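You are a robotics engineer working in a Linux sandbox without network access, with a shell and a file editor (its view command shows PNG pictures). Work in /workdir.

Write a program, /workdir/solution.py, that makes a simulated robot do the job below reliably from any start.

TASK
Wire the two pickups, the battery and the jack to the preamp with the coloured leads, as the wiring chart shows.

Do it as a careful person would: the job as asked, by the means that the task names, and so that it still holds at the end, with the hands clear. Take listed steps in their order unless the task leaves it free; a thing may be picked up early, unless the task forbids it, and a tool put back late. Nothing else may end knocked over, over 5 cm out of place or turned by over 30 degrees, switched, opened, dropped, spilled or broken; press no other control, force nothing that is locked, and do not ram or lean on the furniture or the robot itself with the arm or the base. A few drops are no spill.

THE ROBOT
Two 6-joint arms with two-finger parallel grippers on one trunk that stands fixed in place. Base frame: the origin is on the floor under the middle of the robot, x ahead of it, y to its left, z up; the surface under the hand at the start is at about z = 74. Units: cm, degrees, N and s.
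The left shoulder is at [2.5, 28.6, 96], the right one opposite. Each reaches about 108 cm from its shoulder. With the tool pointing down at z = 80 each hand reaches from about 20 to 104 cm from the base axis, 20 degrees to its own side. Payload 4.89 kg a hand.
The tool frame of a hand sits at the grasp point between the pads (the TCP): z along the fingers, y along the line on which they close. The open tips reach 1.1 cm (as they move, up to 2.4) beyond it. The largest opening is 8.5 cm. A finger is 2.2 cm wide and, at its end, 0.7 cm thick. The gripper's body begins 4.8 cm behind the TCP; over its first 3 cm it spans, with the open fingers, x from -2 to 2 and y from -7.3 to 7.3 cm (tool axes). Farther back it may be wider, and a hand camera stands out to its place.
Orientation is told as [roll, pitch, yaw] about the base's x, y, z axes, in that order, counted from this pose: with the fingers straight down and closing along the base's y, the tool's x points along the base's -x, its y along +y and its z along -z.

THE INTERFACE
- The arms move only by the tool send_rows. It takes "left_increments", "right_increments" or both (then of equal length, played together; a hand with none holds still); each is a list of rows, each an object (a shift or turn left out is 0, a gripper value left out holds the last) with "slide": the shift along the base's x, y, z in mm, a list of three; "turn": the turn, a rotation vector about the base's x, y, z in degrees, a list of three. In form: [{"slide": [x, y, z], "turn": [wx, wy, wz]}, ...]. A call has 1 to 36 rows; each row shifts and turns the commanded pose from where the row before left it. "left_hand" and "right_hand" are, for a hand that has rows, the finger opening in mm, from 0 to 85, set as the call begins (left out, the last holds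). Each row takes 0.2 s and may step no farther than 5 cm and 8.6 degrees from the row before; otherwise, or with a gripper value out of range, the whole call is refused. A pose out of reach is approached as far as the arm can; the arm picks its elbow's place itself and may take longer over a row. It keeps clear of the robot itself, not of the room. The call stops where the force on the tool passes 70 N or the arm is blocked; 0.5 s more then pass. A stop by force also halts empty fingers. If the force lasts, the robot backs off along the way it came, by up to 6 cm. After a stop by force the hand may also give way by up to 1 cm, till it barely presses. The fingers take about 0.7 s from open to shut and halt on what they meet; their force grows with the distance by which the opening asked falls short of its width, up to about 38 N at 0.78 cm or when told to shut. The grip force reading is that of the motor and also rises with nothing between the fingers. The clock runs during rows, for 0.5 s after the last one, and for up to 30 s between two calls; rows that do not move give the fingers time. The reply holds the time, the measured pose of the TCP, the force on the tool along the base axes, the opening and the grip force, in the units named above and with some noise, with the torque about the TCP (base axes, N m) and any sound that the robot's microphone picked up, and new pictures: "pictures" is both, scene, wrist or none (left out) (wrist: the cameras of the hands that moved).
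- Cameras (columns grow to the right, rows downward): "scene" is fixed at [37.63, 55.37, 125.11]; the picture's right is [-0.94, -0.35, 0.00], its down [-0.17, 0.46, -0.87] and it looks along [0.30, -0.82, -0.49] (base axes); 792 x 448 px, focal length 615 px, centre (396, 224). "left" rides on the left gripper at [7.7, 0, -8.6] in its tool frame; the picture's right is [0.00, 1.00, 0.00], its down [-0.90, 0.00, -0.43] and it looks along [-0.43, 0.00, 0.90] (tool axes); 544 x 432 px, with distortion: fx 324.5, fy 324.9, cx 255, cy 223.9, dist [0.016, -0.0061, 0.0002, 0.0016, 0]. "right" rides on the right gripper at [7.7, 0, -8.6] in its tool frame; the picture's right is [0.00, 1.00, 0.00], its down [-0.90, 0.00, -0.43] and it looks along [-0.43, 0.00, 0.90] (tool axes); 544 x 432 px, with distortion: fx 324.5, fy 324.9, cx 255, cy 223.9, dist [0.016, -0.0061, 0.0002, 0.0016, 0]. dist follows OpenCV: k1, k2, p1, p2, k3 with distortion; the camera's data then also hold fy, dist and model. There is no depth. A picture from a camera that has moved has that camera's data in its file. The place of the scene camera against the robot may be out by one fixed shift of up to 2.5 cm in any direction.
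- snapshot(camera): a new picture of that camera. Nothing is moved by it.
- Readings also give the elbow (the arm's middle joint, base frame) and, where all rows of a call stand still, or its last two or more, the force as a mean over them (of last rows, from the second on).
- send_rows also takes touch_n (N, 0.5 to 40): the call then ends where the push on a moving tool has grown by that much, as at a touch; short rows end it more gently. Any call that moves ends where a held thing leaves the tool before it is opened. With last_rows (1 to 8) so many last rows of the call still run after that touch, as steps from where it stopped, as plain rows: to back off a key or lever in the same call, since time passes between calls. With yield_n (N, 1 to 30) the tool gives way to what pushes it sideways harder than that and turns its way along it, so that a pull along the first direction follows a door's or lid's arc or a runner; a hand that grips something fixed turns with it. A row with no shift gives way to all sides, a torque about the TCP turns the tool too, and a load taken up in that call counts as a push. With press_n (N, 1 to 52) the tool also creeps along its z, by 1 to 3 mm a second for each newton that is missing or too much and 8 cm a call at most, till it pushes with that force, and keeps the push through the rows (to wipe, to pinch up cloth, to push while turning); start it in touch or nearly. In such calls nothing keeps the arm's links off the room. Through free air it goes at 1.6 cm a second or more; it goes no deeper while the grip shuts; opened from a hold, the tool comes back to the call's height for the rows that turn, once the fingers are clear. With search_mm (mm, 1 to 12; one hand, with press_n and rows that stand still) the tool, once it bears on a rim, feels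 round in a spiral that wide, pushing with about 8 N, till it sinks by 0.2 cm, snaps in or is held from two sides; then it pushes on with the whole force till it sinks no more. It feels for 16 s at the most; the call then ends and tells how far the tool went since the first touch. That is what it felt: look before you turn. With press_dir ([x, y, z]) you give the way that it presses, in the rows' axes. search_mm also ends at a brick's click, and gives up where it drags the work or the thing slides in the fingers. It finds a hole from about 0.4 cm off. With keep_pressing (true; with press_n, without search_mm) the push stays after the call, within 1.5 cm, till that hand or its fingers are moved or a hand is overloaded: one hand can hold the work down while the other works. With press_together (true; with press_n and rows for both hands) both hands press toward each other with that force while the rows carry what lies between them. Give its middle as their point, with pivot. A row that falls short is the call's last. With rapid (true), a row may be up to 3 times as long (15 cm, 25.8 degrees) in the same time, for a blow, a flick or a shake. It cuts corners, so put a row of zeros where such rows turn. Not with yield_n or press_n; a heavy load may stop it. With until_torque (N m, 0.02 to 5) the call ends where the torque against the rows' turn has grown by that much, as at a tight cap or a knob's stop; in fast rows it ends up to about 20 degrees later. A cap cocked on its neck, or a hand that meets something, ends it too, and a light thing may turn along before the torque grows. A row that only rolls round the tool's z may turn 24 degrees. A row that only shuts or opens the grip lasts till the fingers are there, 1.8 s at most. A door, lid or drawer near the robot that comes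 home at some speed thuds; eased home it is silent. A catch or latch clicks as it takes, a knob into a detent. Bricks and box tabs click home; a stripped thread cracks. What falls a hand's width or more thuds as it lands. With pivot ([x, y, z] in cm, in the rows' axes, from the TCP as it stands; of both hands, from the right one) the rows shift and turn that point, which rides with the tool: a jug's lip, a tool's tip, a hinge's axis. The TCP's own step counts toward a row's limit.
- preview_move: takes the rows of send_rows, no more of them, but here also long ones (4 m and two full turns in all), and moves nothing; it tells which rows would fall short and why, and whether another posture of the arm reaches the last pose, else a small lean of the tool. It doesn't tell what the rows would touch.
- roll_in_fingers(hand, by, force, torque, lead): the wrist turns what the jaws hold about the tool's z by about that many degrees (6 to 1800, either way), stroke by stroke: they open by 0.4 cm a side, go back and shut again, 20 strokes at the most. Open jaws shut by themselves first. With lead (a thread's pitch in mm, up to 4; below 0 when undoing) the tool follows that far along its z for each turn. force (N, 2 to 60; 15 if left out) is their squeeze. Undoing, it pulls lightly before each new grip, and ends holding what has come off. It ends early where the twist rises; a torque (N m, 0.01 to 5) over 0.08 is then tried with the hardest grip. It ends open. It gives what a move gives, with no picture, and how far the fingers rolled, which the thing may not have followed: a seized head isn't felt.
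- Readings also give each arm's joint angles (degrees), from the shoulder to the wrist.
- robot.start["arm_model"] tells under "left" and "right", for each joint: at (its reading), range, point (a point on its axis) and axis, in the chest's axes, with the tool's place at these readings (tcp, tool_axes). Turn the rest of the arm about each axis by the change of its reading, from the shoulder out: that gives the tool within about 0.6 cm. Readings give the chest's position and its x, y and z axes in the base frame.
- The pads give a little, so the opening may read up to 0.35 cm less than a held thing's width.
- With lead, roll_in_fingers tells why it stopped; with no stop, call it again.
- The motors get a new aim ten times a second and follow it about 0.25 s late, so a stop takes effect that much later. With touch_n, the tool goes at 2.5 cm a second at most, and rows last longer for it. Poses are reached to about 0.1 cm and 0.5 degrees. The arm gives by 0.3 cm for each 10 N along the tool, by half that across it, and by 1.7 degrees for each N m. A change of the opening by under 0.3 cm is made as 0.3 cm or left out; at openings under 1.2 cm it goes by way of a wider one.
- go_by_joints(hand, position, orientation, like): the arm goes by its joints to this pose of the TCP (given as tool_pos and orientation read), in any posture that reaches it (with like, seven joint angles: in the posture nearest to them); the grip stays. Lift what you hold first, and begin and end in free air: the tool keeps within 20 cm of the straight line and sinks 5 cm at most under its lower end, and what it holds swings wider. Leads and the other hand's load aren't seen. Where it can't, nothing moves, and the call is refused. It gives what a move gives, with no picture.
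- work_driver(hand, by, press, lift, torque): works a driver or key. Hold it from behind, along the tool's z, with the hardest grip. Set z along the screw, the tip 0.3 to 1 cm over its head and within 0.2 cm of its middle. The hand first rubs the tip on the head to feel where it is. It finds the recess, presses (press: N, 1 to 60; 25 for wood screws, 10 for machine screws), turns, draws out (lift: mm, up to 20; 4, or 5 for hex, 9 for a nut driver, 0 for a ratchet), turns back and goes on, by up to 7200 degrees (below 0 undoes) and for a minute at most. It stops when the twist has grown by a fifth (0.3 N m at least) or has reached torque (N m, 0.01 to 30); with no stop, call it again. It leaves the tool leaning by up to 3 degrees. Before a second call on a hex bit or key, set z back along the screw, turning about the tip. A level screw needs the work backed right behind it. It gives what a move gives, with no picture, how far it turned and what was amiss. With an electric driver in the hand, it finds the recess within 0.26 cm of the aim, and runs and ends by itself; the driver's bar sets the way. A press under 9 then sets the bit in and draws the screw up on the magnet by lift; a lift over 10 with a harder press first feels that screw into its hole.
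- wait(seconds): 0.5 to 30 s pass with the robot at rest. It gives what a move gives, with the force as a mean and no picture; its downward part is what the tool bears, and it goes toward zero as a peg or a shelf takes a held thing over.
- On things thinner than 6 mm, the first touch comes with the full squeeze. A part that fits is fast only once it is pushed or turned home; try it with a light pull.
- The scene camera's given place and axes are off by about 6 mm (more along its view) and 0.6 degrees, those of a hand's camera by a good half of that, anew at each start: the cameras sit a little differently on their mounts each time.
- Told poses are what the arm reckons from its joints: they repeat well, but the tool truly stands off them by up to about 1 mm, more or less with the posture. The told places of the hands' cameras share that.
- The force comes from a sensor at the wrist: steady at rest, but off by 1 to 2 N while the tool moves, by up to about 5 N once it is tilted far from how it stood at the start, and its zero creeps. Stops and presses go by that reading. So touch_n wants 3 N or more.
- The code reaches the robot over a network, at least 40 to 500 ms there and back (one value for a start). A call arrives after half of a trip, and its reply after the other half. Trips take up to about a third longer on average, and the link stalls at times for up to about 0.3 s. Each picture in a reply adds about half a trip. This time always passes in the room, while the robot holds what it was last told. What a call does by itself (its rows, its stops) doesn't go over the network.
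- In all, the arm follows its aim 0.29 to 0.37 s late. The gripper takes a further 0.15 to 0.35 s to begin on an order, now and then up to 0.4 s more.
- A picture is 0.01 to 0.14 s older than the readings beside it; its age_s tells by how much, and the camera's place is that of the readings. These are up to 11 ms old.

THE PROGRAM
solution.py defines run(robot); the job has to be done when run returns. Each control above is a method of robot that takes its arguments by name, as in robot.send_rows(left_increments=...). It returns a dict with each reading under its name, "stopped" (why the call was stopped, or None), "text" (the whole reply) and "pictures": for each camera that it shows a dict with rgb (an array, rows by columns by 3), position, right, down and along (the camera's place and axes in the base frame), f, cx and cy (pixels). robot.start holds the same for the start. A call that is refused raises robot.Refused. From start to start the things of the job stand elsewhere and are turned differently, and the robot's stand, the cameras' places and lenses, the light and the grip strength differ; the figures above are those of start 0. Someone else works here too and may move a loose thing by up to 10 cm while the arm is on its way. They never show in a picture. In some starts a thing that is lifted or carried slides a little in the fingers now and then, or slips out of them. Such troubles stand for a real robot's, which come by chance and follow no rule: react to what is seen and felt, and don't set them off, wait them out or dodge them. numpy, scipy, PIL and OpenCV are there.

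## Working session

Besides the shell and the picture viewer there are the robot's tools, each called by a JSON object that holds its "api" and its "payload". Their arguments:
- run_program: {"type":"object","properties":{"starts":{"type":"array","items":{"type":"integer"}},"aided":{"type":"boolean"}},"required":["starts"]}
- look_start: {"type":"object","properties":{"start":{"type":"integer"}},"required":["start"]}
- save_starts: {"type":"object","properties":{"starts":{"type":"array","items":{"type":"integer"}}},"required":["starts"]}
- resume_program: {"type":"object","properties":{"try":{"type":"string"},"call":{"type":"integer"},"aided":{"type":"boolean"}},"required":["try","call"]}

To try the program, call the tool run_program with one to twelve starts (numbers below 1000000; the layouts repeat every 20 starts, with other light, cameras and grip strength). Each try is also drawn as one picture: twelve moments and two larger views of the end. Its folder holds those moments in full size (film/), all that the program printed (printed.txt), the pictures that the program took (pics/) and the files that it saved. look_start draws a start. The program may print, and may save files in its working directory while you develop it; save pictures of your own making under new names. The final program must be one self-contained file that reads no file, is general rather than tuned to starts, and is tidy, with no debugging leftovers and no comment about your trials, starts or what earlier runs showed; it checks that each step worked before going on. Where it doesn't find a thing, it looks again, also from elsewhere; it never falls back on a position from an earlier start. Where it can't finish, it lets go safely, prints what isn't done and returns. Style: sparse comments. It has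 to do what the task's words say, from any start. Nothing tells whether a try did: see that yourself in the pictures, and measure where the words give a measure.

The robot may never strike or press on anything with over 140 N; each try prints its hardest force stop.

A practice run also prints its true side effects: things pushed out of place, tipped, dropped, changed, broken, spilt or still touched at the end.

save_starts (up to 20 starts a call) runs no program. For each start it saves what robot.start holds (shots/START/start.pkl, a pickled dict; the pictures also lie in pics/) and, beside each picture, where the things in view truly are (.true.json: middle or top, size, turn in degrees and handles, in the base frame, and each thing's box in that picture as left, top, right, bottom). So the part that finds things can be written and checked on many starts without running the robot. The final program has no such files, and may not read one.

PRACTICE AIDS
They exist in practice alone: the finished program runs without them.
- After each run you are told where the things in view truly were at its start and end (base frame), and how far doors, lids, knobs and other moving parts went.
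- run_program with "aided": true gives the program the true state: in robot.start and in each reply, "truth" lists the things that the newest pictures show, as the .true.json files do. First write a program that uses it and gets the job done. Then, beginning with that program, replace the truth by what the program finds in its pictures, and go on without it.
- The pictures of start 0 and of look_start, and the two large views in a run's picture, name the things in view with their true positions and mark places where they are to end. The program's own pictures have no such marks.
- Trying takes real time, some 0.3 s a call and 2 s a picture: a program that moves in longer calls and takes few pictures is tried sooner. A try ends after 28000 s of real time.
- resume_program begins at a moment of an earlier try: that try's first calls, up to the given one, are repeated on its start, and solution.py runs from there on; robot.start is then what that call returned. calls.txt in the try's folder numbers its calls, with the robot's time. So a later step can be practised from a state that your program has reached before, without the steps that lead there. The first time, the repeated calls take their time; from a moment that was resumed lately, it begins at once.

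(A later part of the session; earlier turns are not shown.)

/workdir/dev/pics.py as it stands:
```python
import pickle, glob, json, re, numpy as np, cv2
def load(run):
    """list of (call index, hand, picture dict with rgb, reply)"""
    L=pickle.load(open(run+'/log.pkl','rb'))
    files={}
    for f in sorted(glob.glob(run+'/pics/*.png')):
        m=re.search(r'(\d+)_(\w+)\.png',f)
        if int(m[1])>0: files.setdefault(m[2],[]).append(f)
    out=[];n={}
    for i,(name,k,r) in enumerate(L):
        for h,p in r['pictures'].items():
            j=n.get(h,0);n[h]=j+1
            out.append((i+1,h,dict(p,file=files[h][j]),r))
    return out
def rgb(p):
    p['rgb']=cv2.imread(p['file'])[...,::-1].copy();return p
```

{"api": "run_program", "payload": {"starts": [21,22,24,25,26,27,32,33], "aided": true}}

```text
start 21: the program ran to its end; ended at 686 s after 239 calls; force stops 0; side effects: none; picture: runs/013_start21/film.png
truly, at the start (base frame, cm): green lead middle [44.3, -10.5, 74.3]; green plug middle [55.6, -11.5, 74.6], turned -109.0 degrees; green plug middle [53.9, -16.3, 74.5], turned -108.0 degrees; red lead middle [51.8, -8.6, 74.3]; red plug middle [61.4, -2.8, 74.5], turned -72.0 degrees; red plug middle [63.0, -7.4, 74.5], turned -71.0 degrees; yellow lead middle [52.4, 24.3, 74.2]; yellow plug middle [63.2, 21.3, 74.5], turned -118.0 degrees; yellow plug middle [60.9, 17.1, 74.5], turned -118.0 degrees; blue lead middle [50.3, 4.3, 74.2]; blue plug middle [60.9, 7.9, 74.5], turned -84.0 degrees; blue plug middle [61.4, 3.2, 74.5], turned -84.0 degrees; knurled ring nut middle [57.4, 33.5, 75.8], turned 90.0 degrees; knurled ring nut middle [61.8, 33.5, 75.8], turned 90.0 degrees; wiring chart middle [89.4, 0.0, 87.3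], turned -90.0 degrees; knurled ring nut middle [66.2, 33.5, 75.8], turned 90.0 degrees
truly, at the end (base frame, cm): green lead middle [59.7, 9.4, 76.0]; green plug middle [70.4, 13.5, 77.3], turned -90.0 degrees; green plug middle [70.3, 5.1, 77.3], turned -91.0 degrees; red lead middle [61.4, 12.7, 76.7]; red plug middle [70.4, 1.7, 77.3], turned -90.0 degrees; red plug middle [70.4, 22.5, 77.3], turned 90.0 degrees; yellow lead middle [60.7, -11.9, 76.1]; yellow plug middle [70.4, -1.7, 77.3], turned -90.0 degrees; yellow plug middle [70.4, -22.2, 77.3], turned -90.0 degrees; blue lead middle [59.6, -9.5, 75.6]; blue plug middle [70.4, -5.1, 77.3], turned -90.0 degrees; blue plug middle [70.4, -13.5, 77.3], turned -90.0 degrees; brass base plate middle [53.3, -66.5, 76.6], turned -90.0 degrees; alnico bar middle [60.8, -66.5, 75.8], turned -90.0 degrees; knurled ring nut middle [57.4, 33.5, 75.8], turned 90.0 degrees; control pot middle [60.9, 71.1, 75.6], turned -102.0 degrees
All four leads are connected.
239 calls 105 pictures 12 scenes

start 22: the program ran to its end; ended at 672 s after 241 calls; force stops 0; side effects: wr yellow lead a on the floor; wr yellow lead b on the floor; wr blue lead a on the floor; wr blue lead b on the floor; picture: runs/013_start22/film.png
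truly, at the start (base frame, cm): green lead middle [57.2, -7.7, 74.2]; green plug middle [68.4, -7.0, 74.5], turned -99.0 degrees; green plug middle [67.7, -11.7, 74.5], turned -99.0 degrees; red lead middle [59.6, 5.9, 74.2]; red plug middle [70.2, 9.2, 74.5], turned -85.0 degrees; red plug middle [70.7, 4.4, 74.5], turned -85.0 degrees; yellow lead middle [50.7, 23.6, 74.3]; yellow plug middle [62.2, 25.3, 74.5], turned -95.0 degrees; yellow plug middle [61.0, 19.9, 74.5], turned -91.0 degrees; blue lead middle [60.2, 19.3, 74.2]; blue plug middle [71.1, 21.6, 74.5], turned -91.0 degrees; blue plug middle [71.2, 16.8, 74.5], turned -90.0 degrees; knurled ring nut middle [62.4, 43.5, 75.8], turned 90.0 degrees; knurled ring nut middle [66.8, 43.5, 75.8], turned 90.0 degrees; knurled ring nut middle [71.2, 43.5, 75.8], turned 90.0 degrees; brass washer middle [62.4, 49.1, 75.7], turned 90.0 degrees
truly, at the end (base frame, cm): green lead middle [64.6, 19.5, 75.7]; green plug middle [75.4, 23.5, 77.3], turned -90.0 degrees; green plug middle [75.4, 15.1, 77.3], turned -90.0 degrees; red lead middle [65.8, 22.1, 75.7]; red plug middle [75.3, 32.5, 77.3], turned -90.0 degrees; red plug middle [75.4, 11.7, 77.3], turned -90.0 degrees; brass base plate middle [58.3, -56.5, 76.6], turned -90.0 degrees; knurled ring nut middle [62.4, 43.5, 75.8], turned 90.0 degrees; alnico bar middle [65.8, -56.5, 75.8], turned -90.0 degrees; knurled ring nut middle [66.8, 43.5, 75.8], turned 90.0 degrees; brass washer middle [71.2, 49.1, 75.7], turned 90.0 degrees; knurled ring nut middle [71.2, 43.5, 75.8], turned 90.0 degrees
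Not done: no plug is home in jack, bridge pickup, preamp BRIDGE, preamp OUT
241 calls 176 pictures 30 scenes

start 24: the program ran to its end; ended at 559 s after 194 calls; force stops 0; side effects: none; picture: runs/013_start24/film.png
truly, at the start (base frame, cm): green lead middle [58.6, -9.3, 74.2]; green plug middle [69.8, -10.1, 74.5], turned -106.0 degrees; green plug middle [68.5, -14.7, 74.5], turned -106.0 degrees; red lead middle [60.8, 1.9, 74.2]; red plug middle [71.8, 3.9, 74.5], turned -92.0 degrees; red plug middle [71.6, -0.9, 74.5], turned -92.0 degrees; yellow lead middle [64.3, 19.7, 74.2]; yellow plug middle [75.2, 22.2, 74.5], turned -89.0 degrees; yellow plug middle [75.3, 17.4, 74.5], turned -89.0 degrees; blue lead middle [60.3, 10.8, 74.2]; blue plug middle [71.2, 13.4, 74.5], turned -89.0 degrees; blue plug middle [71.3, 8.6, 74.5], turned -89.0 degrees; knurled ring nut middle [67.4, 38.5, 75.8], turned 90.0 degrees; knurled ring nut middle [71.8, 38.5, 75.8], turned 90.0 degrees; brass washer middle [67.4, 44.1, 75.7], turned 90.0 degrees; brass washer middle [71.8, 44.1, 75.7], turned 90.0 degrees
truly, at the end (base frame, cm): green lead middle [69.7, 14.3, 75.6]; green plug middle [80.4, 18.5, 77.3], turned -90.0 degrees; green plug middle [80.4, 10.1, 77.3], turned -90.0 degrees; red lead middle [70.8, 17.1, 76.0]; red plug middle [80.4, 27.5, 77.3], turned -91.0 degrees; red plug middle [80.4, 6.7, 77.3], turned -90.0 degrees; yellow lead middle [73.9, -7.2, 76.6]; yellow plug middle [80.3, 3.3, 77.3], turned -89.0 degrees; yellow plug middle [80.4, -17.2, 77.3], turned -90.0 degrees; blue lead middle [69.7, -4.4, 75.5]; blue plug middle [80.4, -0.1, 77.3], turned -90.0 degrees; blue plug middle [80.4, -8.5, 77.3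], turned -90.0 degrees; brass base plate middle [63.3, -61.5, 76.6], turned -90.0 degrees; knurled ring nut middle [67.4, 38.5, 75.8], turned 90.0 degrees; alnico bar middle [70.8, -61.5, 75.8], turned -90.0 degrees
All four leads are connected.
194 calls 78 pictures 10 scenes

start 25: the program ran to its end; ended at 576 s after 198 calls; force stops 0; side effects: none; picture: runs/013_start25/film.png
truly, at the start (base frame, cm): green lead middle [62.8, -31.2, 74.2]; green plug middle [71.5, -24.2, 74.5], turned -64.0 degrees; green plug middle [73.7, -28.5, 74.5], turned -64.0 degrees; red lead middle [61.1, -16.2, 74.2]; red plug middle [71.2, -11.4, 74.5], turned -77.0 degrees; red plug middle [72.3, -16.1, 74.5], turned -77.0 degrees; yellow lead middle [59.6, 14.5, 74.2]; yellow plug middle [70.7, 14.0, 74.5], turned -105.0 degrees; yellow plug middle [69.5, 9.3, 74.5], turned -105.0 degrees; blue lead middle [63.9, 5.5, 74.2]; blue plug middle [74.4, 1.7, 74.5], turned -122.0 degrees; blue plug middle [71.9, -2.4, 74.5], turned -122.0 degrees; knurled ring nut middle [67.4, 28.5, 75.8], turned 90.0 degrees; knurled ring nut middle [71.8, 28.5, 75.8], turned 90.0 degrees; brass washer middle [67.4, 34.1, 75.7], turned 90.0 degrees; knurled ring nut middle [76.2, 28.5, 75.8], turned 90.0 degrees
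truly, at the end (base frame, cm): green lead middle [69.7, 4.3, 75.6]; green plug middle [80.4, 8.5, 77.3], turned -90.0 degrees; green plug middle [80.4, 0.1, 77.3], turned -90.0 degrees; red lead middle [70.7, 7.1, 76.0]; red plug middle [80.3, 17.5, 77.3], turned -90.0 degrees; red plug middle [80.4, -3.3, 77.3], turned -90.0 degrees; yellow lead middle [70.7, -16.9, 76.0]; yellow plug middle [80.4, -6.7, 77.3], turned -90.0 degrees; yellow plug middle [80.4, -27.2, 77.3], turned -90.0 degrees; blue lead middle [69.7, -14.5, 75.6]; blue plug middle [80.4, -10.1, 77.3], turned -90.0 degrees; blue plug middle [80.4, -18.5, 77.3], turned -90.0 degrees; brass base plate middle [63.3, -71.5, 76.6], turned -90.0 degrees
All four leads are connected.
198 calls 78 pictures 10 scenes

start 26: the program ran to its end; ended at 669 s after 207 calls; force stops 0; side effects: none; picture: runs/013_start26/film.png
truly, at the start (base frame, cm): green lead middle [55.0, -19.4, 74.2]; green plug middle [64.6, -13.6, 74.5], turned -71.0 degrees; green plug middle [66.1, -18.2, 74.5], turned -71.0 degrees; red lead middle [59.7, -0.8, 74.2]; red plug middle [71.7, -2.2, 74.5], turned -105.0 degrees; red plug middle [68.5, -5.3, 74.5], turned -94.0 degrees; yellow lead middle [57.2, 18.1, 74.2]; yellow plug middle [68.2, 16.7, 74.5], turned -110.0 degrees; yellow plug middle [66.6, 12.2, 74.5], turned -110.0 degrees; blue lead middle [60.1, 4.0, 74.4]; blue plug middle [70.4, 7.9, 74.5], turned -80.0 degrees; blue plug middle [71.3, 3.8, 74.5], turned -85.0 degrees; knurled ring nut middle [62.4, 33.5, 75.8], turned 90.0 degrees; knurled ring nut middle [66.8, 33.5, 75.8], turned 90.0 degrees; knurled ring nut middle [71.2, 33.5, 75.8], turned 90.0 degrees; brass washer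 middle [62.4, 39.1, 75.7], turned 90.0 degrees
truly, at the end (base frame, cm): green lead middle [64.6, 9.5, 75.7]; green plug middle [75.4, 13.5, 77.3], turned -90.0 degrees; green plug middle [75.4, 5.1, 77.3], turned -90.0 degrees; red lead middle [65.8, 12.1, 75.6]; red plug middle [75.4, 22.5, 77.3], turned -90.0 degrees; red plug middle [75.4, 1.7, 77.3], turned -90.0 degrees; yellow lead middle [65.8, -11.9, 75.6]; yellow plug middle [75.4, -1.7, 77.3], turned -90.0 degrees; yellow plug middle [75.4, -22.2, 77.3], turned -90.0 degrees; blue lead middle [64.6, -9.2, 75.7]; blue plug middle [75.4, -5.1, 77.2], turned -91.0 degrees; blue plug middle [75.4, -13.5, 77.3], turned -90.0 degrees; brass base plate middle [58.3, -66.5, 76.6], turned -90.0 degrees; alnico bar middle [65.8, -66.5, 75.8], turned -90.0 degrees; knurled ring nut middle [62.4, 33.5, 75.8], turned 90.0 degrees
All four leads are connected.
207 calls 87 pictures 11 scenes

start 27: the program ran to its end; ended at 681 s after 226 calls; force stops 0; side effects: none; picture: runs/013_start27/film.png
truly, at the start (base frame, cm): green lead middle [59.6, -6.9, 74.2]; green plug middle [70.4, -10.0, 74.5], turned -119.0 degrees; green plug middle [68.1, -14.2, 74.5], turned -119.0 degrees; red lead middle [58.1, 11.2, 74.3]; red plug middle [68.4, 7.0, 74.5], turned -122.0 degrees; red plug middle [65.8, 2.9, 74.5], turned -126.0 degrees; yellow lead middle [48.4, 22.7, 74.2]; yellow plug middle [59.2, 25.5, 74.5], turned -88.0 degrees; yellow plug middle [59.4, 20.8, 74.5], turned -88.0 degrees; blue lead middle [59.2, 17.4, 74.3]; blue plug middle [69.8, 21.2, 74.5], turned -81.0 degrees; blue plug middle [70.4, 16.5, 74.5], turned -86.0 degrees; knurled ring nut middle [62.4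, 43.5, 75.8], turned 90.0 degrees; knurled ring nut middle [66.8, 43.5, 75.8], turned 90.0 degrees; brass washer middle [62.4, 49.1, 75.7], turned 90.0 degrees; brass washer middle [66.8, 49.1, 75.7], turned 90.0 degrees
truly, at the end (base frame, cm): green lead middle [64.6, 19.5, 75.7]; green plug middle [75.4, 23.5, 77.3], turned -90.0 degrees; green plug middle [75.4, 15.1, 77.3], turned -90.0 degrees; red lead middle [65.8, 22.1, 75.6]; red plug middle [75.4, 32.5, 77.3], turned -90.0 degrees; red plug middle [75.4, 11.7, 77.3], turned -90.0 degrees; yellow lead middle [43.4, 26.3, 73.6]; yellow plug middle [53.1, 25.7, 74.5], turned -99.0 degrees; yellow plug middle [54.8, 24.4, 74.5], turned -96.0 degrees; blue lead middle [58.7, 13.9, 77.1]; blue plug middle [52.4, 23.4, 74.6], turned 43.0 degrees; blue plug middle [75.4, 4.9, 77.3], turned 91.0 degrees; brass base plate middle [58.3, -56.5, 76.6], turned -90.0 degrees; brass washer middle [62.4, 49.1, 75.7], turned 90.0 degrees; knurled ring nut middle [62.4, 43.5, 75.8], turned 90.0 degrees; alnico bar middle [65.8, -56.5, 75.8], turned -90.0 degrees
Not done: no plug is home in jack, bridge pickup, preamp OUT
226 calls 129 pictures 30 scenes

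start 32: the program ran to its end; ended at 588 s after 192 calls; force stops 0; side effects: none; picture: runs/013_start32/film.png
truly, at the start (base frame, cm): green lead middle [63.6, -32.4, 74.2]; green plug middle [72.9, -26.1, 74.5], turned -68.0 degrees; green plug middle [74.7, -30.5, 74.5], turned -68.0 degrees; red lead middle [66.2, -12.9, 74.4]; red plug middle [77.2, -11.8, 74.5], turned -97.0 degrees; red plug middle [76.7, -16.6, 74.5], turned -97.0 degrees; yellow lead middle [60.2, 11.1, 74.2]; yellow plug middle [70.8, 7.7, 74.5], turned -120.0 degrees; yellow plug middle [68.4, 3.5, 74.5], turned -120.0 degrees; blue lead middle [57.9, -14.2, 74.2]; blue plug middle [68.6, -10.9, 74.5], turned -85.0 degrees; blue plug middle [69.0, -15.6, 74.5], turned -85.0 degrees; knurled ring nut middle [67.4, 23.5, 75.8], turned 90.0 degrees; brass washer middle [67.4, 29.1, 75.7], turned 90.0 degrees; knurled ring nut middle [71.8, 23.5, 75.8], turned 90.0 degrees; brass washer middle [71.8, 29.1, 75.7], turned 90.0 degrees
truly, at the end (base frame, cm): green lead middle [69.7, -0.5, 75.6]; green plug middle [80.4, 3.5, 77.3], turned -90.0 degrees; green plug middle [80.4, -4.9, 77.3], turned -90.0 degrees; red lead middle [70.7, 2.3, 76.0]; red plug middle [80.4, 12.5, 77.3], turned -90.0 degrees; red plug middle [80.4, -8.3, 77.3], turned -90.0 degrees; yellow lead middle [70.7, -21.9, 76.0]; yellow plug middle [80.4, -11.7, 77.3], turned -90.0 degrees; yellow plug middle [80.4, -32.2, 77.3], turned -90.0 degrees; blue lead middle [69.7, -19.4, 75.6]; blue plug middle [80.4, -15.1, 77.3], turned -90.0 degrees; blue plug middle [80.4, -23.5, 77.3], turned -90.0 degrees; brass base plate middle [63.3, -76.5, 76.6], turned -90.0 degrees; control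 pot middle [70.8, 61.2, 75.6], turned -102.0 degrees
All four leads are connected.
192 calls 78 pictures 10 scenes

start 33: the program ran to its end; ended at 789 s after 260 calls; force stops 0; side effects: none; picture: runs/013_start33/film.png
truly, at the start (base frame, cm): green lead middle [60.1, -9.7, 74.2]; green plug middle [70.6, -12.6, 74.5], turned -117.0 degrees; green plug middle [69.2, -16.4, 74.5], turned -115.0 degrees; red lead middle [62.5, 1.2, 74.5]; red plug middle [73.3, 0.5, 74.5], turned 95.0 degrees; red plug middle [70.9, -4.3, 74.5], turned 43.0 degrees; yellow lead middle [61.6, 22.0, 74.2]; yellow plug middle [72.8, 22.8, 74.5], turned -98.0 degrees; yellow plug middle [72.1, 18.1, 74.5], turned -98.0 degrees; blue lead middle [64.7, 5.1, 74.2]; blue plug middle [75.4, 8.5, 74.5], turned -85.0 degrees; blue plug middle [75.9, 3.7, 74.5], turned -85.0 degrees; knurled ring nut middle [67.4, 38.5, 75.8], turned 90.0 degrees; knurled ring nut middle [71.8, 38.5, 75.8], turned 90.0 degrees; brass washer middle [67.4, 44.1, 75.7], turned 90.0 degrees; brass washer middle [71.8, 44.1, 75.7], turned 90.0 degrees
truly, at the end (base frame, cm): green lead middle [69.6, 14.4, 75.7]; green plug middle [80.4, 18.5, 77.3], turned -90.0 degrees; green plug middle [80.4, 10.1, 77.3], turned -90.0 degrees; red lead middle [45.2, 11.3, 71.3]; red plug middle [54.6, 7.0, 74.5], turned 67.0 degrees; red plug middle [53.0, 6.0, 74.5], turned 54.0 degrees; yellow lead middle [70.8, -6.9, 75.7]; yellow plug middle [80.4, 3.3, 77.3], turned -90.0 degrees; yellow plug middle [80.4, -17.2, 77.3], turned -90.0 degrees; blue lead middle [69.6, -3.8, 75.8]; blue plug middle [80.3, -0.1, 77.3], turned -90.0 degrees; blue plug middle [80.4, -8.5, 77.3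], turned -91.0 degrees; brass base plate middle [63.3, -61.5, 76.6], turned -90.0 degrees; alnico bar middle [70.8, -61.5, 75.8], turned -90.0 degrees
Not done: no plug is home in preamp 9 V, battery
260 calls 144 pictures 30 scenes
```

```bash
cd /workdir; cut -c1-170 runs/013_start22/notes.txt | grep -v calib | head -60; python3 dev/scenes.py runs/013_start22 0 8
```

```text
[2 4s] board [76.56,9.88,74.0,0.5] 0.76
[16 47s] SCENE R(-6,-6,4)(-6,-1,4)b0.0 G(-9,-22,-10)(-8,-17,-10)b0.0 B(-5,7,-1)(-5,11,-1)b0.2 Y(-14,15,-5)(-16,10,-2)b0.0
[18 55s] closer yellow 15.25 [-29.33,17.03,0.25,4.92] 0.13 0.00
[21 62s] lowered 0.06
[22 63s] gripped 0.27
[22 63s] draw yellow [-23.86,19.68,0.0] 6.01 3.40
[28 81s] SCENE R(-6,-1,6)(-6,-6,4)b0.0 G(-9,-22,-10)(-8,-17,-9)b0.0 B(-5,7,-1)(-5,11,-2)b0.1 Y(-22,10,-1)(-24,15,14)b0.0
[30 89s] closer blue 18.25 [-23.06,7.5,0.25,-51.58] 0.17 0.01
[33 95s] lowered 0.02
[34 97s] gripped 0.27
[34 97s] draw blue [-23.97,4.18,0.0] 0.07 1.65
[37 109s]    * heard: thud,thud,thud
[43 127s] SCENE R(-6,-1,4)(-6,-6,4)b0.0 G(-9,-22,-9)(-8,-17,-8)b0.0 B Y
[43 127s] connect red battery
[45 134s] closer red 0.50 [-6.7,-0.82,0.5,5.42] 0.04 0.00
[48 140s] lowered 0.05
[49 142s] gripped 1.01
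[50 146s] in hand -0.03 -0.03 0.00
[52 160s] in hand -0.03 0.00 0.00
[54 163s] entered battery [-0.0,-0.01,-0.08] -0.07
[55 169s]    * heard: snap stopped in row 10 (left hand): it sank and bears again,or is held from two sides; the commanded pose is now the measured one
[55 169s] searched 1.55
[63 188s] SCENE R(-6,-3,-65)b0.0 G(-9,-22,-9)(-8,-17,-9)b0.0 B Y
[63 188s] connect red preamp 9 V
[65 195s] closer red 0.50 [-6.29,-2.81,0.5,-63.33] 0.07 0.00
[68 202s] lowered 0.01
[69 204s] gripped 0.97
[70 208s] in hand -0.06 -0.06 0.00
[72 214s] in hand -0.03 0.06 0.00
[74 218s] entered preamp 9 V [-0.0,-0.01,0.03] 0.75
[75 222s]    * heard: snap
[75 222s] pushed 22 1.99
[83 242s] SCENE G(-9,-22,-9)(-8,-17,-9)b0.0 B Y
[83 242s] connect green neck pickup
[85 248s] closer green 0.50 [-8.53,-16.88,0.5,-9.58] 0.04 0.00
[88 255s] lowered 0.04
[89 257s] gripped 1.01
[90 262s] in hand 0.03 0.00 0.00
[92 278s] in hand 0.00 0.03 0.00
[94 282s] entered neck pickup [-0.0,-0.02,-0.05] 0.31
[95 289s]    * stopped in row 10 (left hand): it sank and bears again,or is held from two sides; the commanded pose is now the measured one
[95 289s] searched 1.32
[96 291s] pushed 22 1.43
[97 295s]    * heard: snap
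[97 295s] pushed 32 2.02
[105 314s] SCENE G(-10,-14,-76)b0.5 B Y
[105 314s] connect green preamp NECK
[107 322s] closer green 0.50 [-9.9,-13.1,0.5,-74.58] 0.05 0.00
[110 328s] lowered 0.02
[111 330s] gripped 1.01
[112 334s] in hand -0.06 -0.06 0.00
[114 346s] in hand -0.03 0.03 0.00
[116 350s] entered preamp NECK [-0.0,-0.02,0.01] 0.77
[117 353s]    * heard: snap
[117 353s] pushed 22 1.95
[125 374s] SCENE B Y
[130 386s] SCENE B Y
[135 399s] SCENE B Y
[140 412s] SCENE B Y
[145 425s] SCENE B Y
```

View /workdir/tmp/m.png

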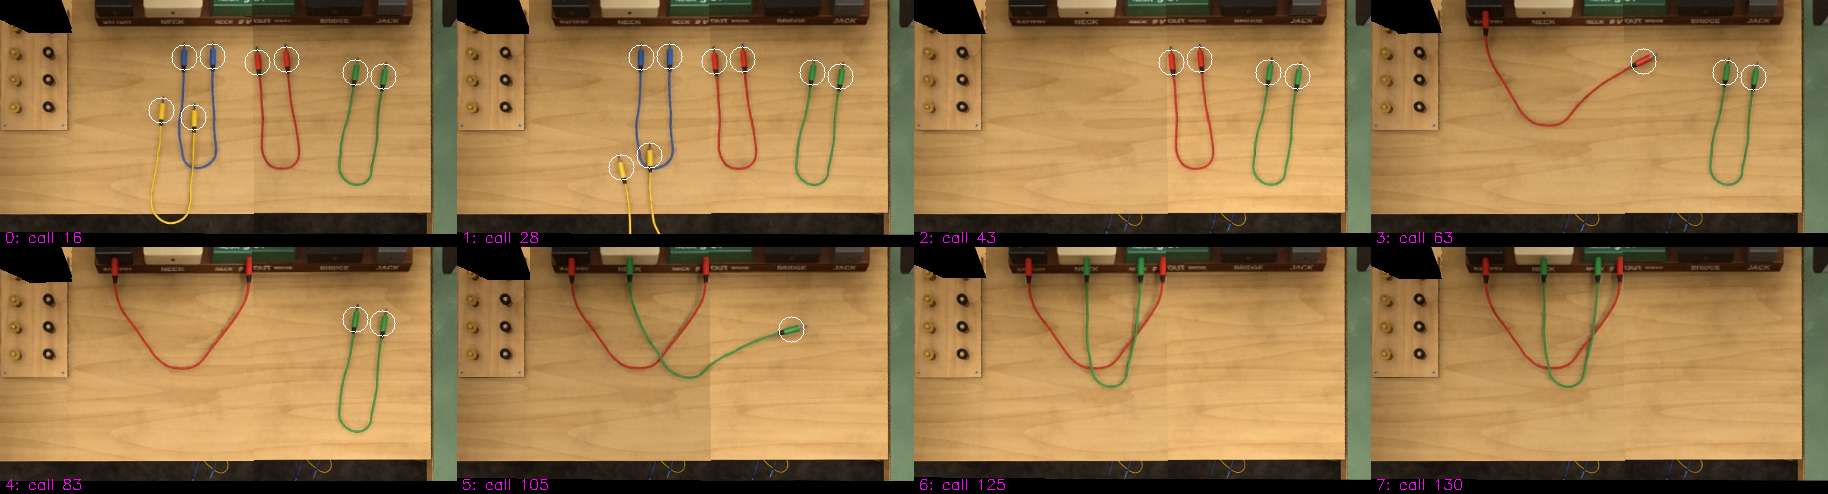

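```bash
cd /workdir && cut -c1-150 runs/013_start27/notes.txt | grep -v -E "calib|lowered|in hand" | head -75; python3 dev/scenes.py runs/013_start27 0 12; cp tmp/m.png tmp/a.png;  cut -c1-150 runs/013_start33/notes.txt | grep -v -E "calib|lowered|in hand"| sed -n '1,100p' | grep -E "SCENE|red|draw" | head -50; python3 dev/scenes.py runs/013_start33 0 16
```

```text
[2 4s] board [76.75,9.88,74.0,0.0] 0.75
[16 44s] SCENE R(-11,-7,-38)(-8,-3,-32)b0.0 G(-6,-20,-29)(-8,-24,-29)b0.0 B(-7,11,10)(-6,6,6)b0.4 Y(-17,15,1)(-17,11,5)b0.0
[18 50s] closer yellow 13.00 [-29.97,15.75,0.25,-2.93] 0.10 0.00
[22 59s] gripped 0.28
[22 59s] draw yellow [-23.9,17.13,0.0] -2.84 3.25
[28 74s] SCENE R(-11,-7,-38)(-8,-3,-34)b0.1 G(-6,-20,-29)(-8,-24,-29)b0.0 B(-7,11,10)(-6,6,5)b0.2 Y(-17,11,-1)(-24,16,-1)b0.0
[30 85s] not refound yellow 19.00 [-40.64,9.86,0.25,41.07]
[32 90s] SCENE R(-11,-7,-38)(-8,-3,-34)b0.2 G(-6,-20,-29)(-8,-24,-30)b0.0 B(-7,11,10)(-6,6,4)b0.4 Y(-17,11,-1)(-24,16,-2)b0.0
[33 96s] not refound yellow 17.50 [-39.41,10.79,0.25,46.82]
[35 101s] SCENE R(-11,-7,-38)(-8,-3,-32)b0.1 G(-6,-20,-29)(-8,-24,-29)b0.0 B(-7,11,10)(-6,6,4)b0.6 Y(-24,15,-1)(-17,11,-2)b0.0
[37 108s] closer yellow 12.25 [-29.6,10.0,0.25,23.82] 0.08 0.00
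[41 116s] gripped 0.32
[41 116s] draw yellow [-23.91,16.63,0.0] -18.45 2.75
[47 132s] SCENE R(-11,-7,-38)(-8,-3,-34)b0.4 G(-6,-20,-29)(-8,-24,-30)b0.0 B(-7,11,9)(-6,6,4)b0.6 Y(-22,14,-12)(-23,15,-11)b0.0
[49 139s] closer blue 16.75 [-22.86,9.03,0.25,17.32] 0.15 0.00
[53 147s] gripped 0.28
[53 147s] draw blue [-23.92,14.63,0.0] -7.63 1.60
[59 167s] SCENE R(-17,-2,-31)(-17,3,-26)b0.8 G(-6,-20,-29)(-9,-24,-29)b0.0 B(-24,8,-15)(-25,13,-19)b1.9 Y(-23,15,-10)(-22,14,-10)b0.0
[59 167s] connect red battery
[62 179s] closer red 0.50 [-17.17,3.46,0.5,-25.93] 0.05 0.00
[66 186s] gripped 1.01
[71 206s] entered battery [0.0,0.01,-0.05] 0.09
[72 210s]    * stopped in row 10 (left hand): it sank and bears again,or is held from two sides; the commanded pose is now the measured one
[72 210s] searched 1.33
[73 213s]    * heard: snap
[73 213s] pushed 22 1.60
[78 224s] SCENE R(-17,-2,-74)b0.0 G(-6,-20,-29)(-8,-24,-29)b0.0 B(-24,14,-18)(-20,13,5)b0.9 Y(-23,16,-9)(-22,14,-8)b0.0
[80 230s] closer blue 0.50 [-20.15,12.89,0.5,10.32] 0.20 1.00
[82 234s] closer blue 7.75 [-27.13,11.67,0.25,14.32] 0.02 0.00
[86 242s] gripped 0.21
[87 246s] aside blue [-22.88,21.88,0.0,-30.0]
[94 268s] SCENE R(-18,-0,-91)b0.0 G(-6,-20,-29)(-8,-24,-29)b0.0 B(-24,13,-39)(-25,20,-60)b2.0 Y(-22,14,-8)(-23,16,-9)b1.1
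[94 268s] connect red preamp 9 V
[96 276s] closer red 0.50 [-17.28,0.45,0.5,-92.18] 0.09 0.00
[100 284s] gripped 0.94
[105 300s] entered preamp 9 V [0.0,0.01,0.0] 0.35
[106 304s]    * stopped in row 10 (left hand): it sank and bears again,or is held from two sides; the commanded pose is now the measured one
[106 304s] searched 1.19
[107 306s] pushed 22 1.25
[108 309s]    * heard: snap
[108 309s] pushed 32 1.98
[113 321s] SCENE G(-6,-20,-29)(-8,-24,-29)b0.0 B(-24,13,-39)(-25,20,-59)b2.0 Y(-22,14,-8)(-23,16,-9)b1.0
[113 321s] connect green neck pickup
[115 327s] closer green 0.50 [-6.52,-19.79,0.5,-28.43] 0.04 0.00
[119 336s] gripped 1.01
[124 360s] entered neck pickup [0.0,0.01,-0.03] 0.62
[125 363s]    * heard: snap
[125 363s] pushed 22 1.52
[130 375s] SCENE G(-10,-14,-76)b0.0 B(-24,13,-39)(-25,20,-59)b2.0 Y(-23,16,-9)(-22,14,-8)b0.5
[130 375s] connect green preamp NECK
[132 381s] closer green 0.50 [-10.07,-13.19,0.5,-74.68] 0.04 0.00
[136 389s] gripped 0.94
[141 408s] entered preamp NECK [0.0,0.02,-0.01] 0.60
[142 411s]    * heard: snap
[142 411s] pushed 22 1.43
[147 422s] SCENE B(-24,13,-39)(-25,20,-59)b1.9 Y(-23,16,-9)(-22,14,-8)b0.5
[147 422s] connect blue preamp BRIDGE
[149 428s] closer blue 0.50 [-25.09,20.62,0.5,-55.93] 0.03 0.02
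[153 436s] gripped 1.01
[158 461s] entered preamp BRIDGE [-0.0,-0.01,0.03] 0.62
[159 463s]    * heard: snap
[159 463s] pushed 22 1.52
[164 475s] SCENE B(-24,13,-38)b4.5 Y(-22,14,-8)(-23,16,-10)b0.9
[164 475s] connect blue bridge pickup
[166 480s] closer blue 0.50 [-24.36,13.63,0.5,-35.93] 0.05 1.00
[167 482s] not refound blue 4.75 [-28.13,15.03,0.25,4.82]
[169 488s] SCENE B(-24,13,-38)b3.8 Y(-22,14,-8)(-23,16,-9)b0.9
[169 488s] connect blue bridge pickup
[171 493s] closer blue 0.50 [-24.32,13.63,0.5,-35.93] 0.04 1.00
[172 498s] not refound blue 13.75 [-33.87,9.3,0.25,95.82]
[174 504s] SCENE B(-24,13,-38)b1.0 Y(-22,14,-8)(-23,16,-9)b1.2
[174 504s] connect blue bridge pickup
[176 510s] closer blue 0.50 [-24.32,13.63,0.5,-35.93] 0.05 1.00
[177 512s] not refound blue 6.25 [-29.59,15.28,0.25,-2.18]
[179 517s] SCENE B(-24,13,-38)b4.0 Y(-22,14,-8)(-23,16,-10)b1.2
[16 45s] SCENE R(-8,-5,4)(-11,-9,-50)b0.0 G(-12,-21,-26)(-11,-18,-28)b0.0 B(-6,3,4)(-6,-1,5)b1.2 Y(-9,18,-10)(-9,13,-9)b0.0
[22 62s] draw yellow [-23.96,14.07,0.0] 8.02 3.25
[28 81s] SCENE R(-8,-4,4)(-11,-9,-50)b0.0 G(-11,-18,-28)(-12,-21,-26)b0.0 B(-6,-1,5)(-6,3,5)b1.0 Y(-25,20,9)(-25,12,5)b0.0
[34 95s] draw blue [-23.97,11.57,0.0] -5.38 2.75
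[40 117s] SCENE R(-28,1,-40)(-27,2,-25)b0.0 G(-11,-18,-26)(-12,-21,-25)b0.0 B(-26,3,-24)(-25,8,-21)b1.2 Y(-25,20,8)(-25,12,5)b0.0
[51 156s] entered neck pickup [-0.0,-0.01,-0.05] 0.12
[52 162s]    * stopped in row 10 (left hand): it sank and bears again,or is held from two sides; the commanded pose is now the measured one
[59 179s] SCENE R(-28,1,-40)(-27,2,-24)b0.0 G(-13,-14,-82)b0.0 B(-26,3,-24)(-25,8,-21)b1.6 Y(-25,20,8)(-25,12,5)b0.0
[70 214s] entered preamp NECK [0.0,0.01,-0.02] 0.59
[79 233s] SCENE R(-28,1,-40)(-27,2,-25)b0.0 B(-26,3,-25)(-25,8,-21)b1.5 Y(-25,20,9)(-25,12,5)b0.0
[79 233s] connect red battery
[81 240s] closer red 0.50 [-28.71,1.41,0.5,-38.59] 0.08 1.00
[83 243s] closer red 13.75 [-38.84,10.17,0.25,-40.09] 0.21 1.00
[85 247s] closer red 15.25 [-39.84,11.11,0.25,-28.84] 0.30 1.00
[87 253s] SCENE R(-28,1,-40)(-27,2,-26)b0.0 B(-25,8,-21)(-26,3,-24)b1.0 Y(-25,20,9)(-25,12,4)b0.0
[87 253s] connect red preamp 9 V
[89 259s] closer red 0.50 [-27.29,2.4,0.5,-22.34] 0.05 1.00
[90 261s] not refound red 18.25 [-40.66,13.13,0.25,-47.09]
[92 267s] SCENE R(-28,1,-40)(-27,2,-25)b0.0 B(-26,3,-24)(-25,8,-21)b1.6 Y(-25,20,9)(-25,12,5)b0.0
[92 267s] connect red battery
[93 272s] not refound red 18.25 [-39.29,14.16,0.25,-59.84]
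[98 286s] SCENE R(-27,2,-24)(-28,1,-39)b0.0 B(-26,3,-24)(-25,8,-22)b1.2 Y(-24,20,9)(-25,12,4)b0.0
[98 286s] connect red battery
[99 292s] not refound red 19.75 [-40.17,16.21,0.25,-66.59]
[101 297s] SCENE R(-28,1,-39)(-27,2,-25)b0.0 B(-25,8,-21)(-25,3,-24)b2.4 Y(-25,20,8)(-25,12,5)b0.0
[101 297s] connect red battery
[102 302s] not refound red 21.25 [-41.22,17.54,0.25,-59.59]
[104 308s] SCENE R(-28,1,-40)(-27,2,-26)b0.0 B(-26,3,-25)(-25,8,-21)b0.5 Y(-25,20,9)(-25,12,5)b0.0
[104 308s] connect red battery
[105 313s] not refound red 18.25 [-40.51,14.5,0.25,-53.84]
[107 318s] SCENE R(-28,1,-40)(-27,2,-26)b0.0 B(-26,3,-24)(-25,8,-21)b0.5 Y(-25,20,9)(-25,12,5)b0.0
[107 318s] connect red battery
[108 323s] not refound red 19.75 [-42.24,14.88,0.25,-46.84]
[110 328s] SCENE R(-28,1,-40)(-27,2,-26)b0.0 B(-26,3,-24)(-25,8,-21)b1.4 Y(-25,20,9)(-25,12,6)b0.0
[110 328s] connect red battery
[111 333s] not refound red 22.75 [-43.06,18.03,0.25,-53.84]
[113 339s] SCENE R(-28,1,-40)(-27,2,-25)b0.0 B(-25,8,-21)(-25,3,-24)b2.2 Y(-25,20,8)(-25,12,5)b0.0
[113 339s] connect red battery
[114 344s] not refound red 21.25 [-41.82,16.05,0.25,-52.84]
[116 349s] SCENE R(-28,1,-40)(-27,2,-25)b0.0 B(-26,3,-25)(-25,8,-22)b1.5 Y(-25,20,10)(-25,12,5)b0.0
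[116 349s] connect red battery
[117 354s] not refound red 21.25 [-43.28,16.03,0.25,-46.84]
[119 360s] SCENE R(-28,1,-40)(-27,2,-26)b0.0 B(-26,3,-24)(-25,8,-21)b2.1 Y(-25,20,9)(-25,12,6)b0.0
[119 360s] connect red battery
[121 366s] closer red 0.50 [-28.77,1.38,0.5,-41.09] 0.14 1.00
[123 369s] closer red 13.75 [-38.81,10.15,0.25,-40.09] 0.16 1.00
[125 373s] closer red 15.25 [-39.95,10.85,0.25,-35.09] 0.27 1.00
[127 378s] SCENE R(-28,1,-40)(-27,2,-25)b0.0 B(-26,3,-24)(-25,8,-21)b1.2 Y(-25,20,9)(-25,12,5)b0.0
[127 378s] connect red battery
[129 385s] closer red 0.50 [-27.21,2.37,0.5,-22.34] 0.12 1.00
```

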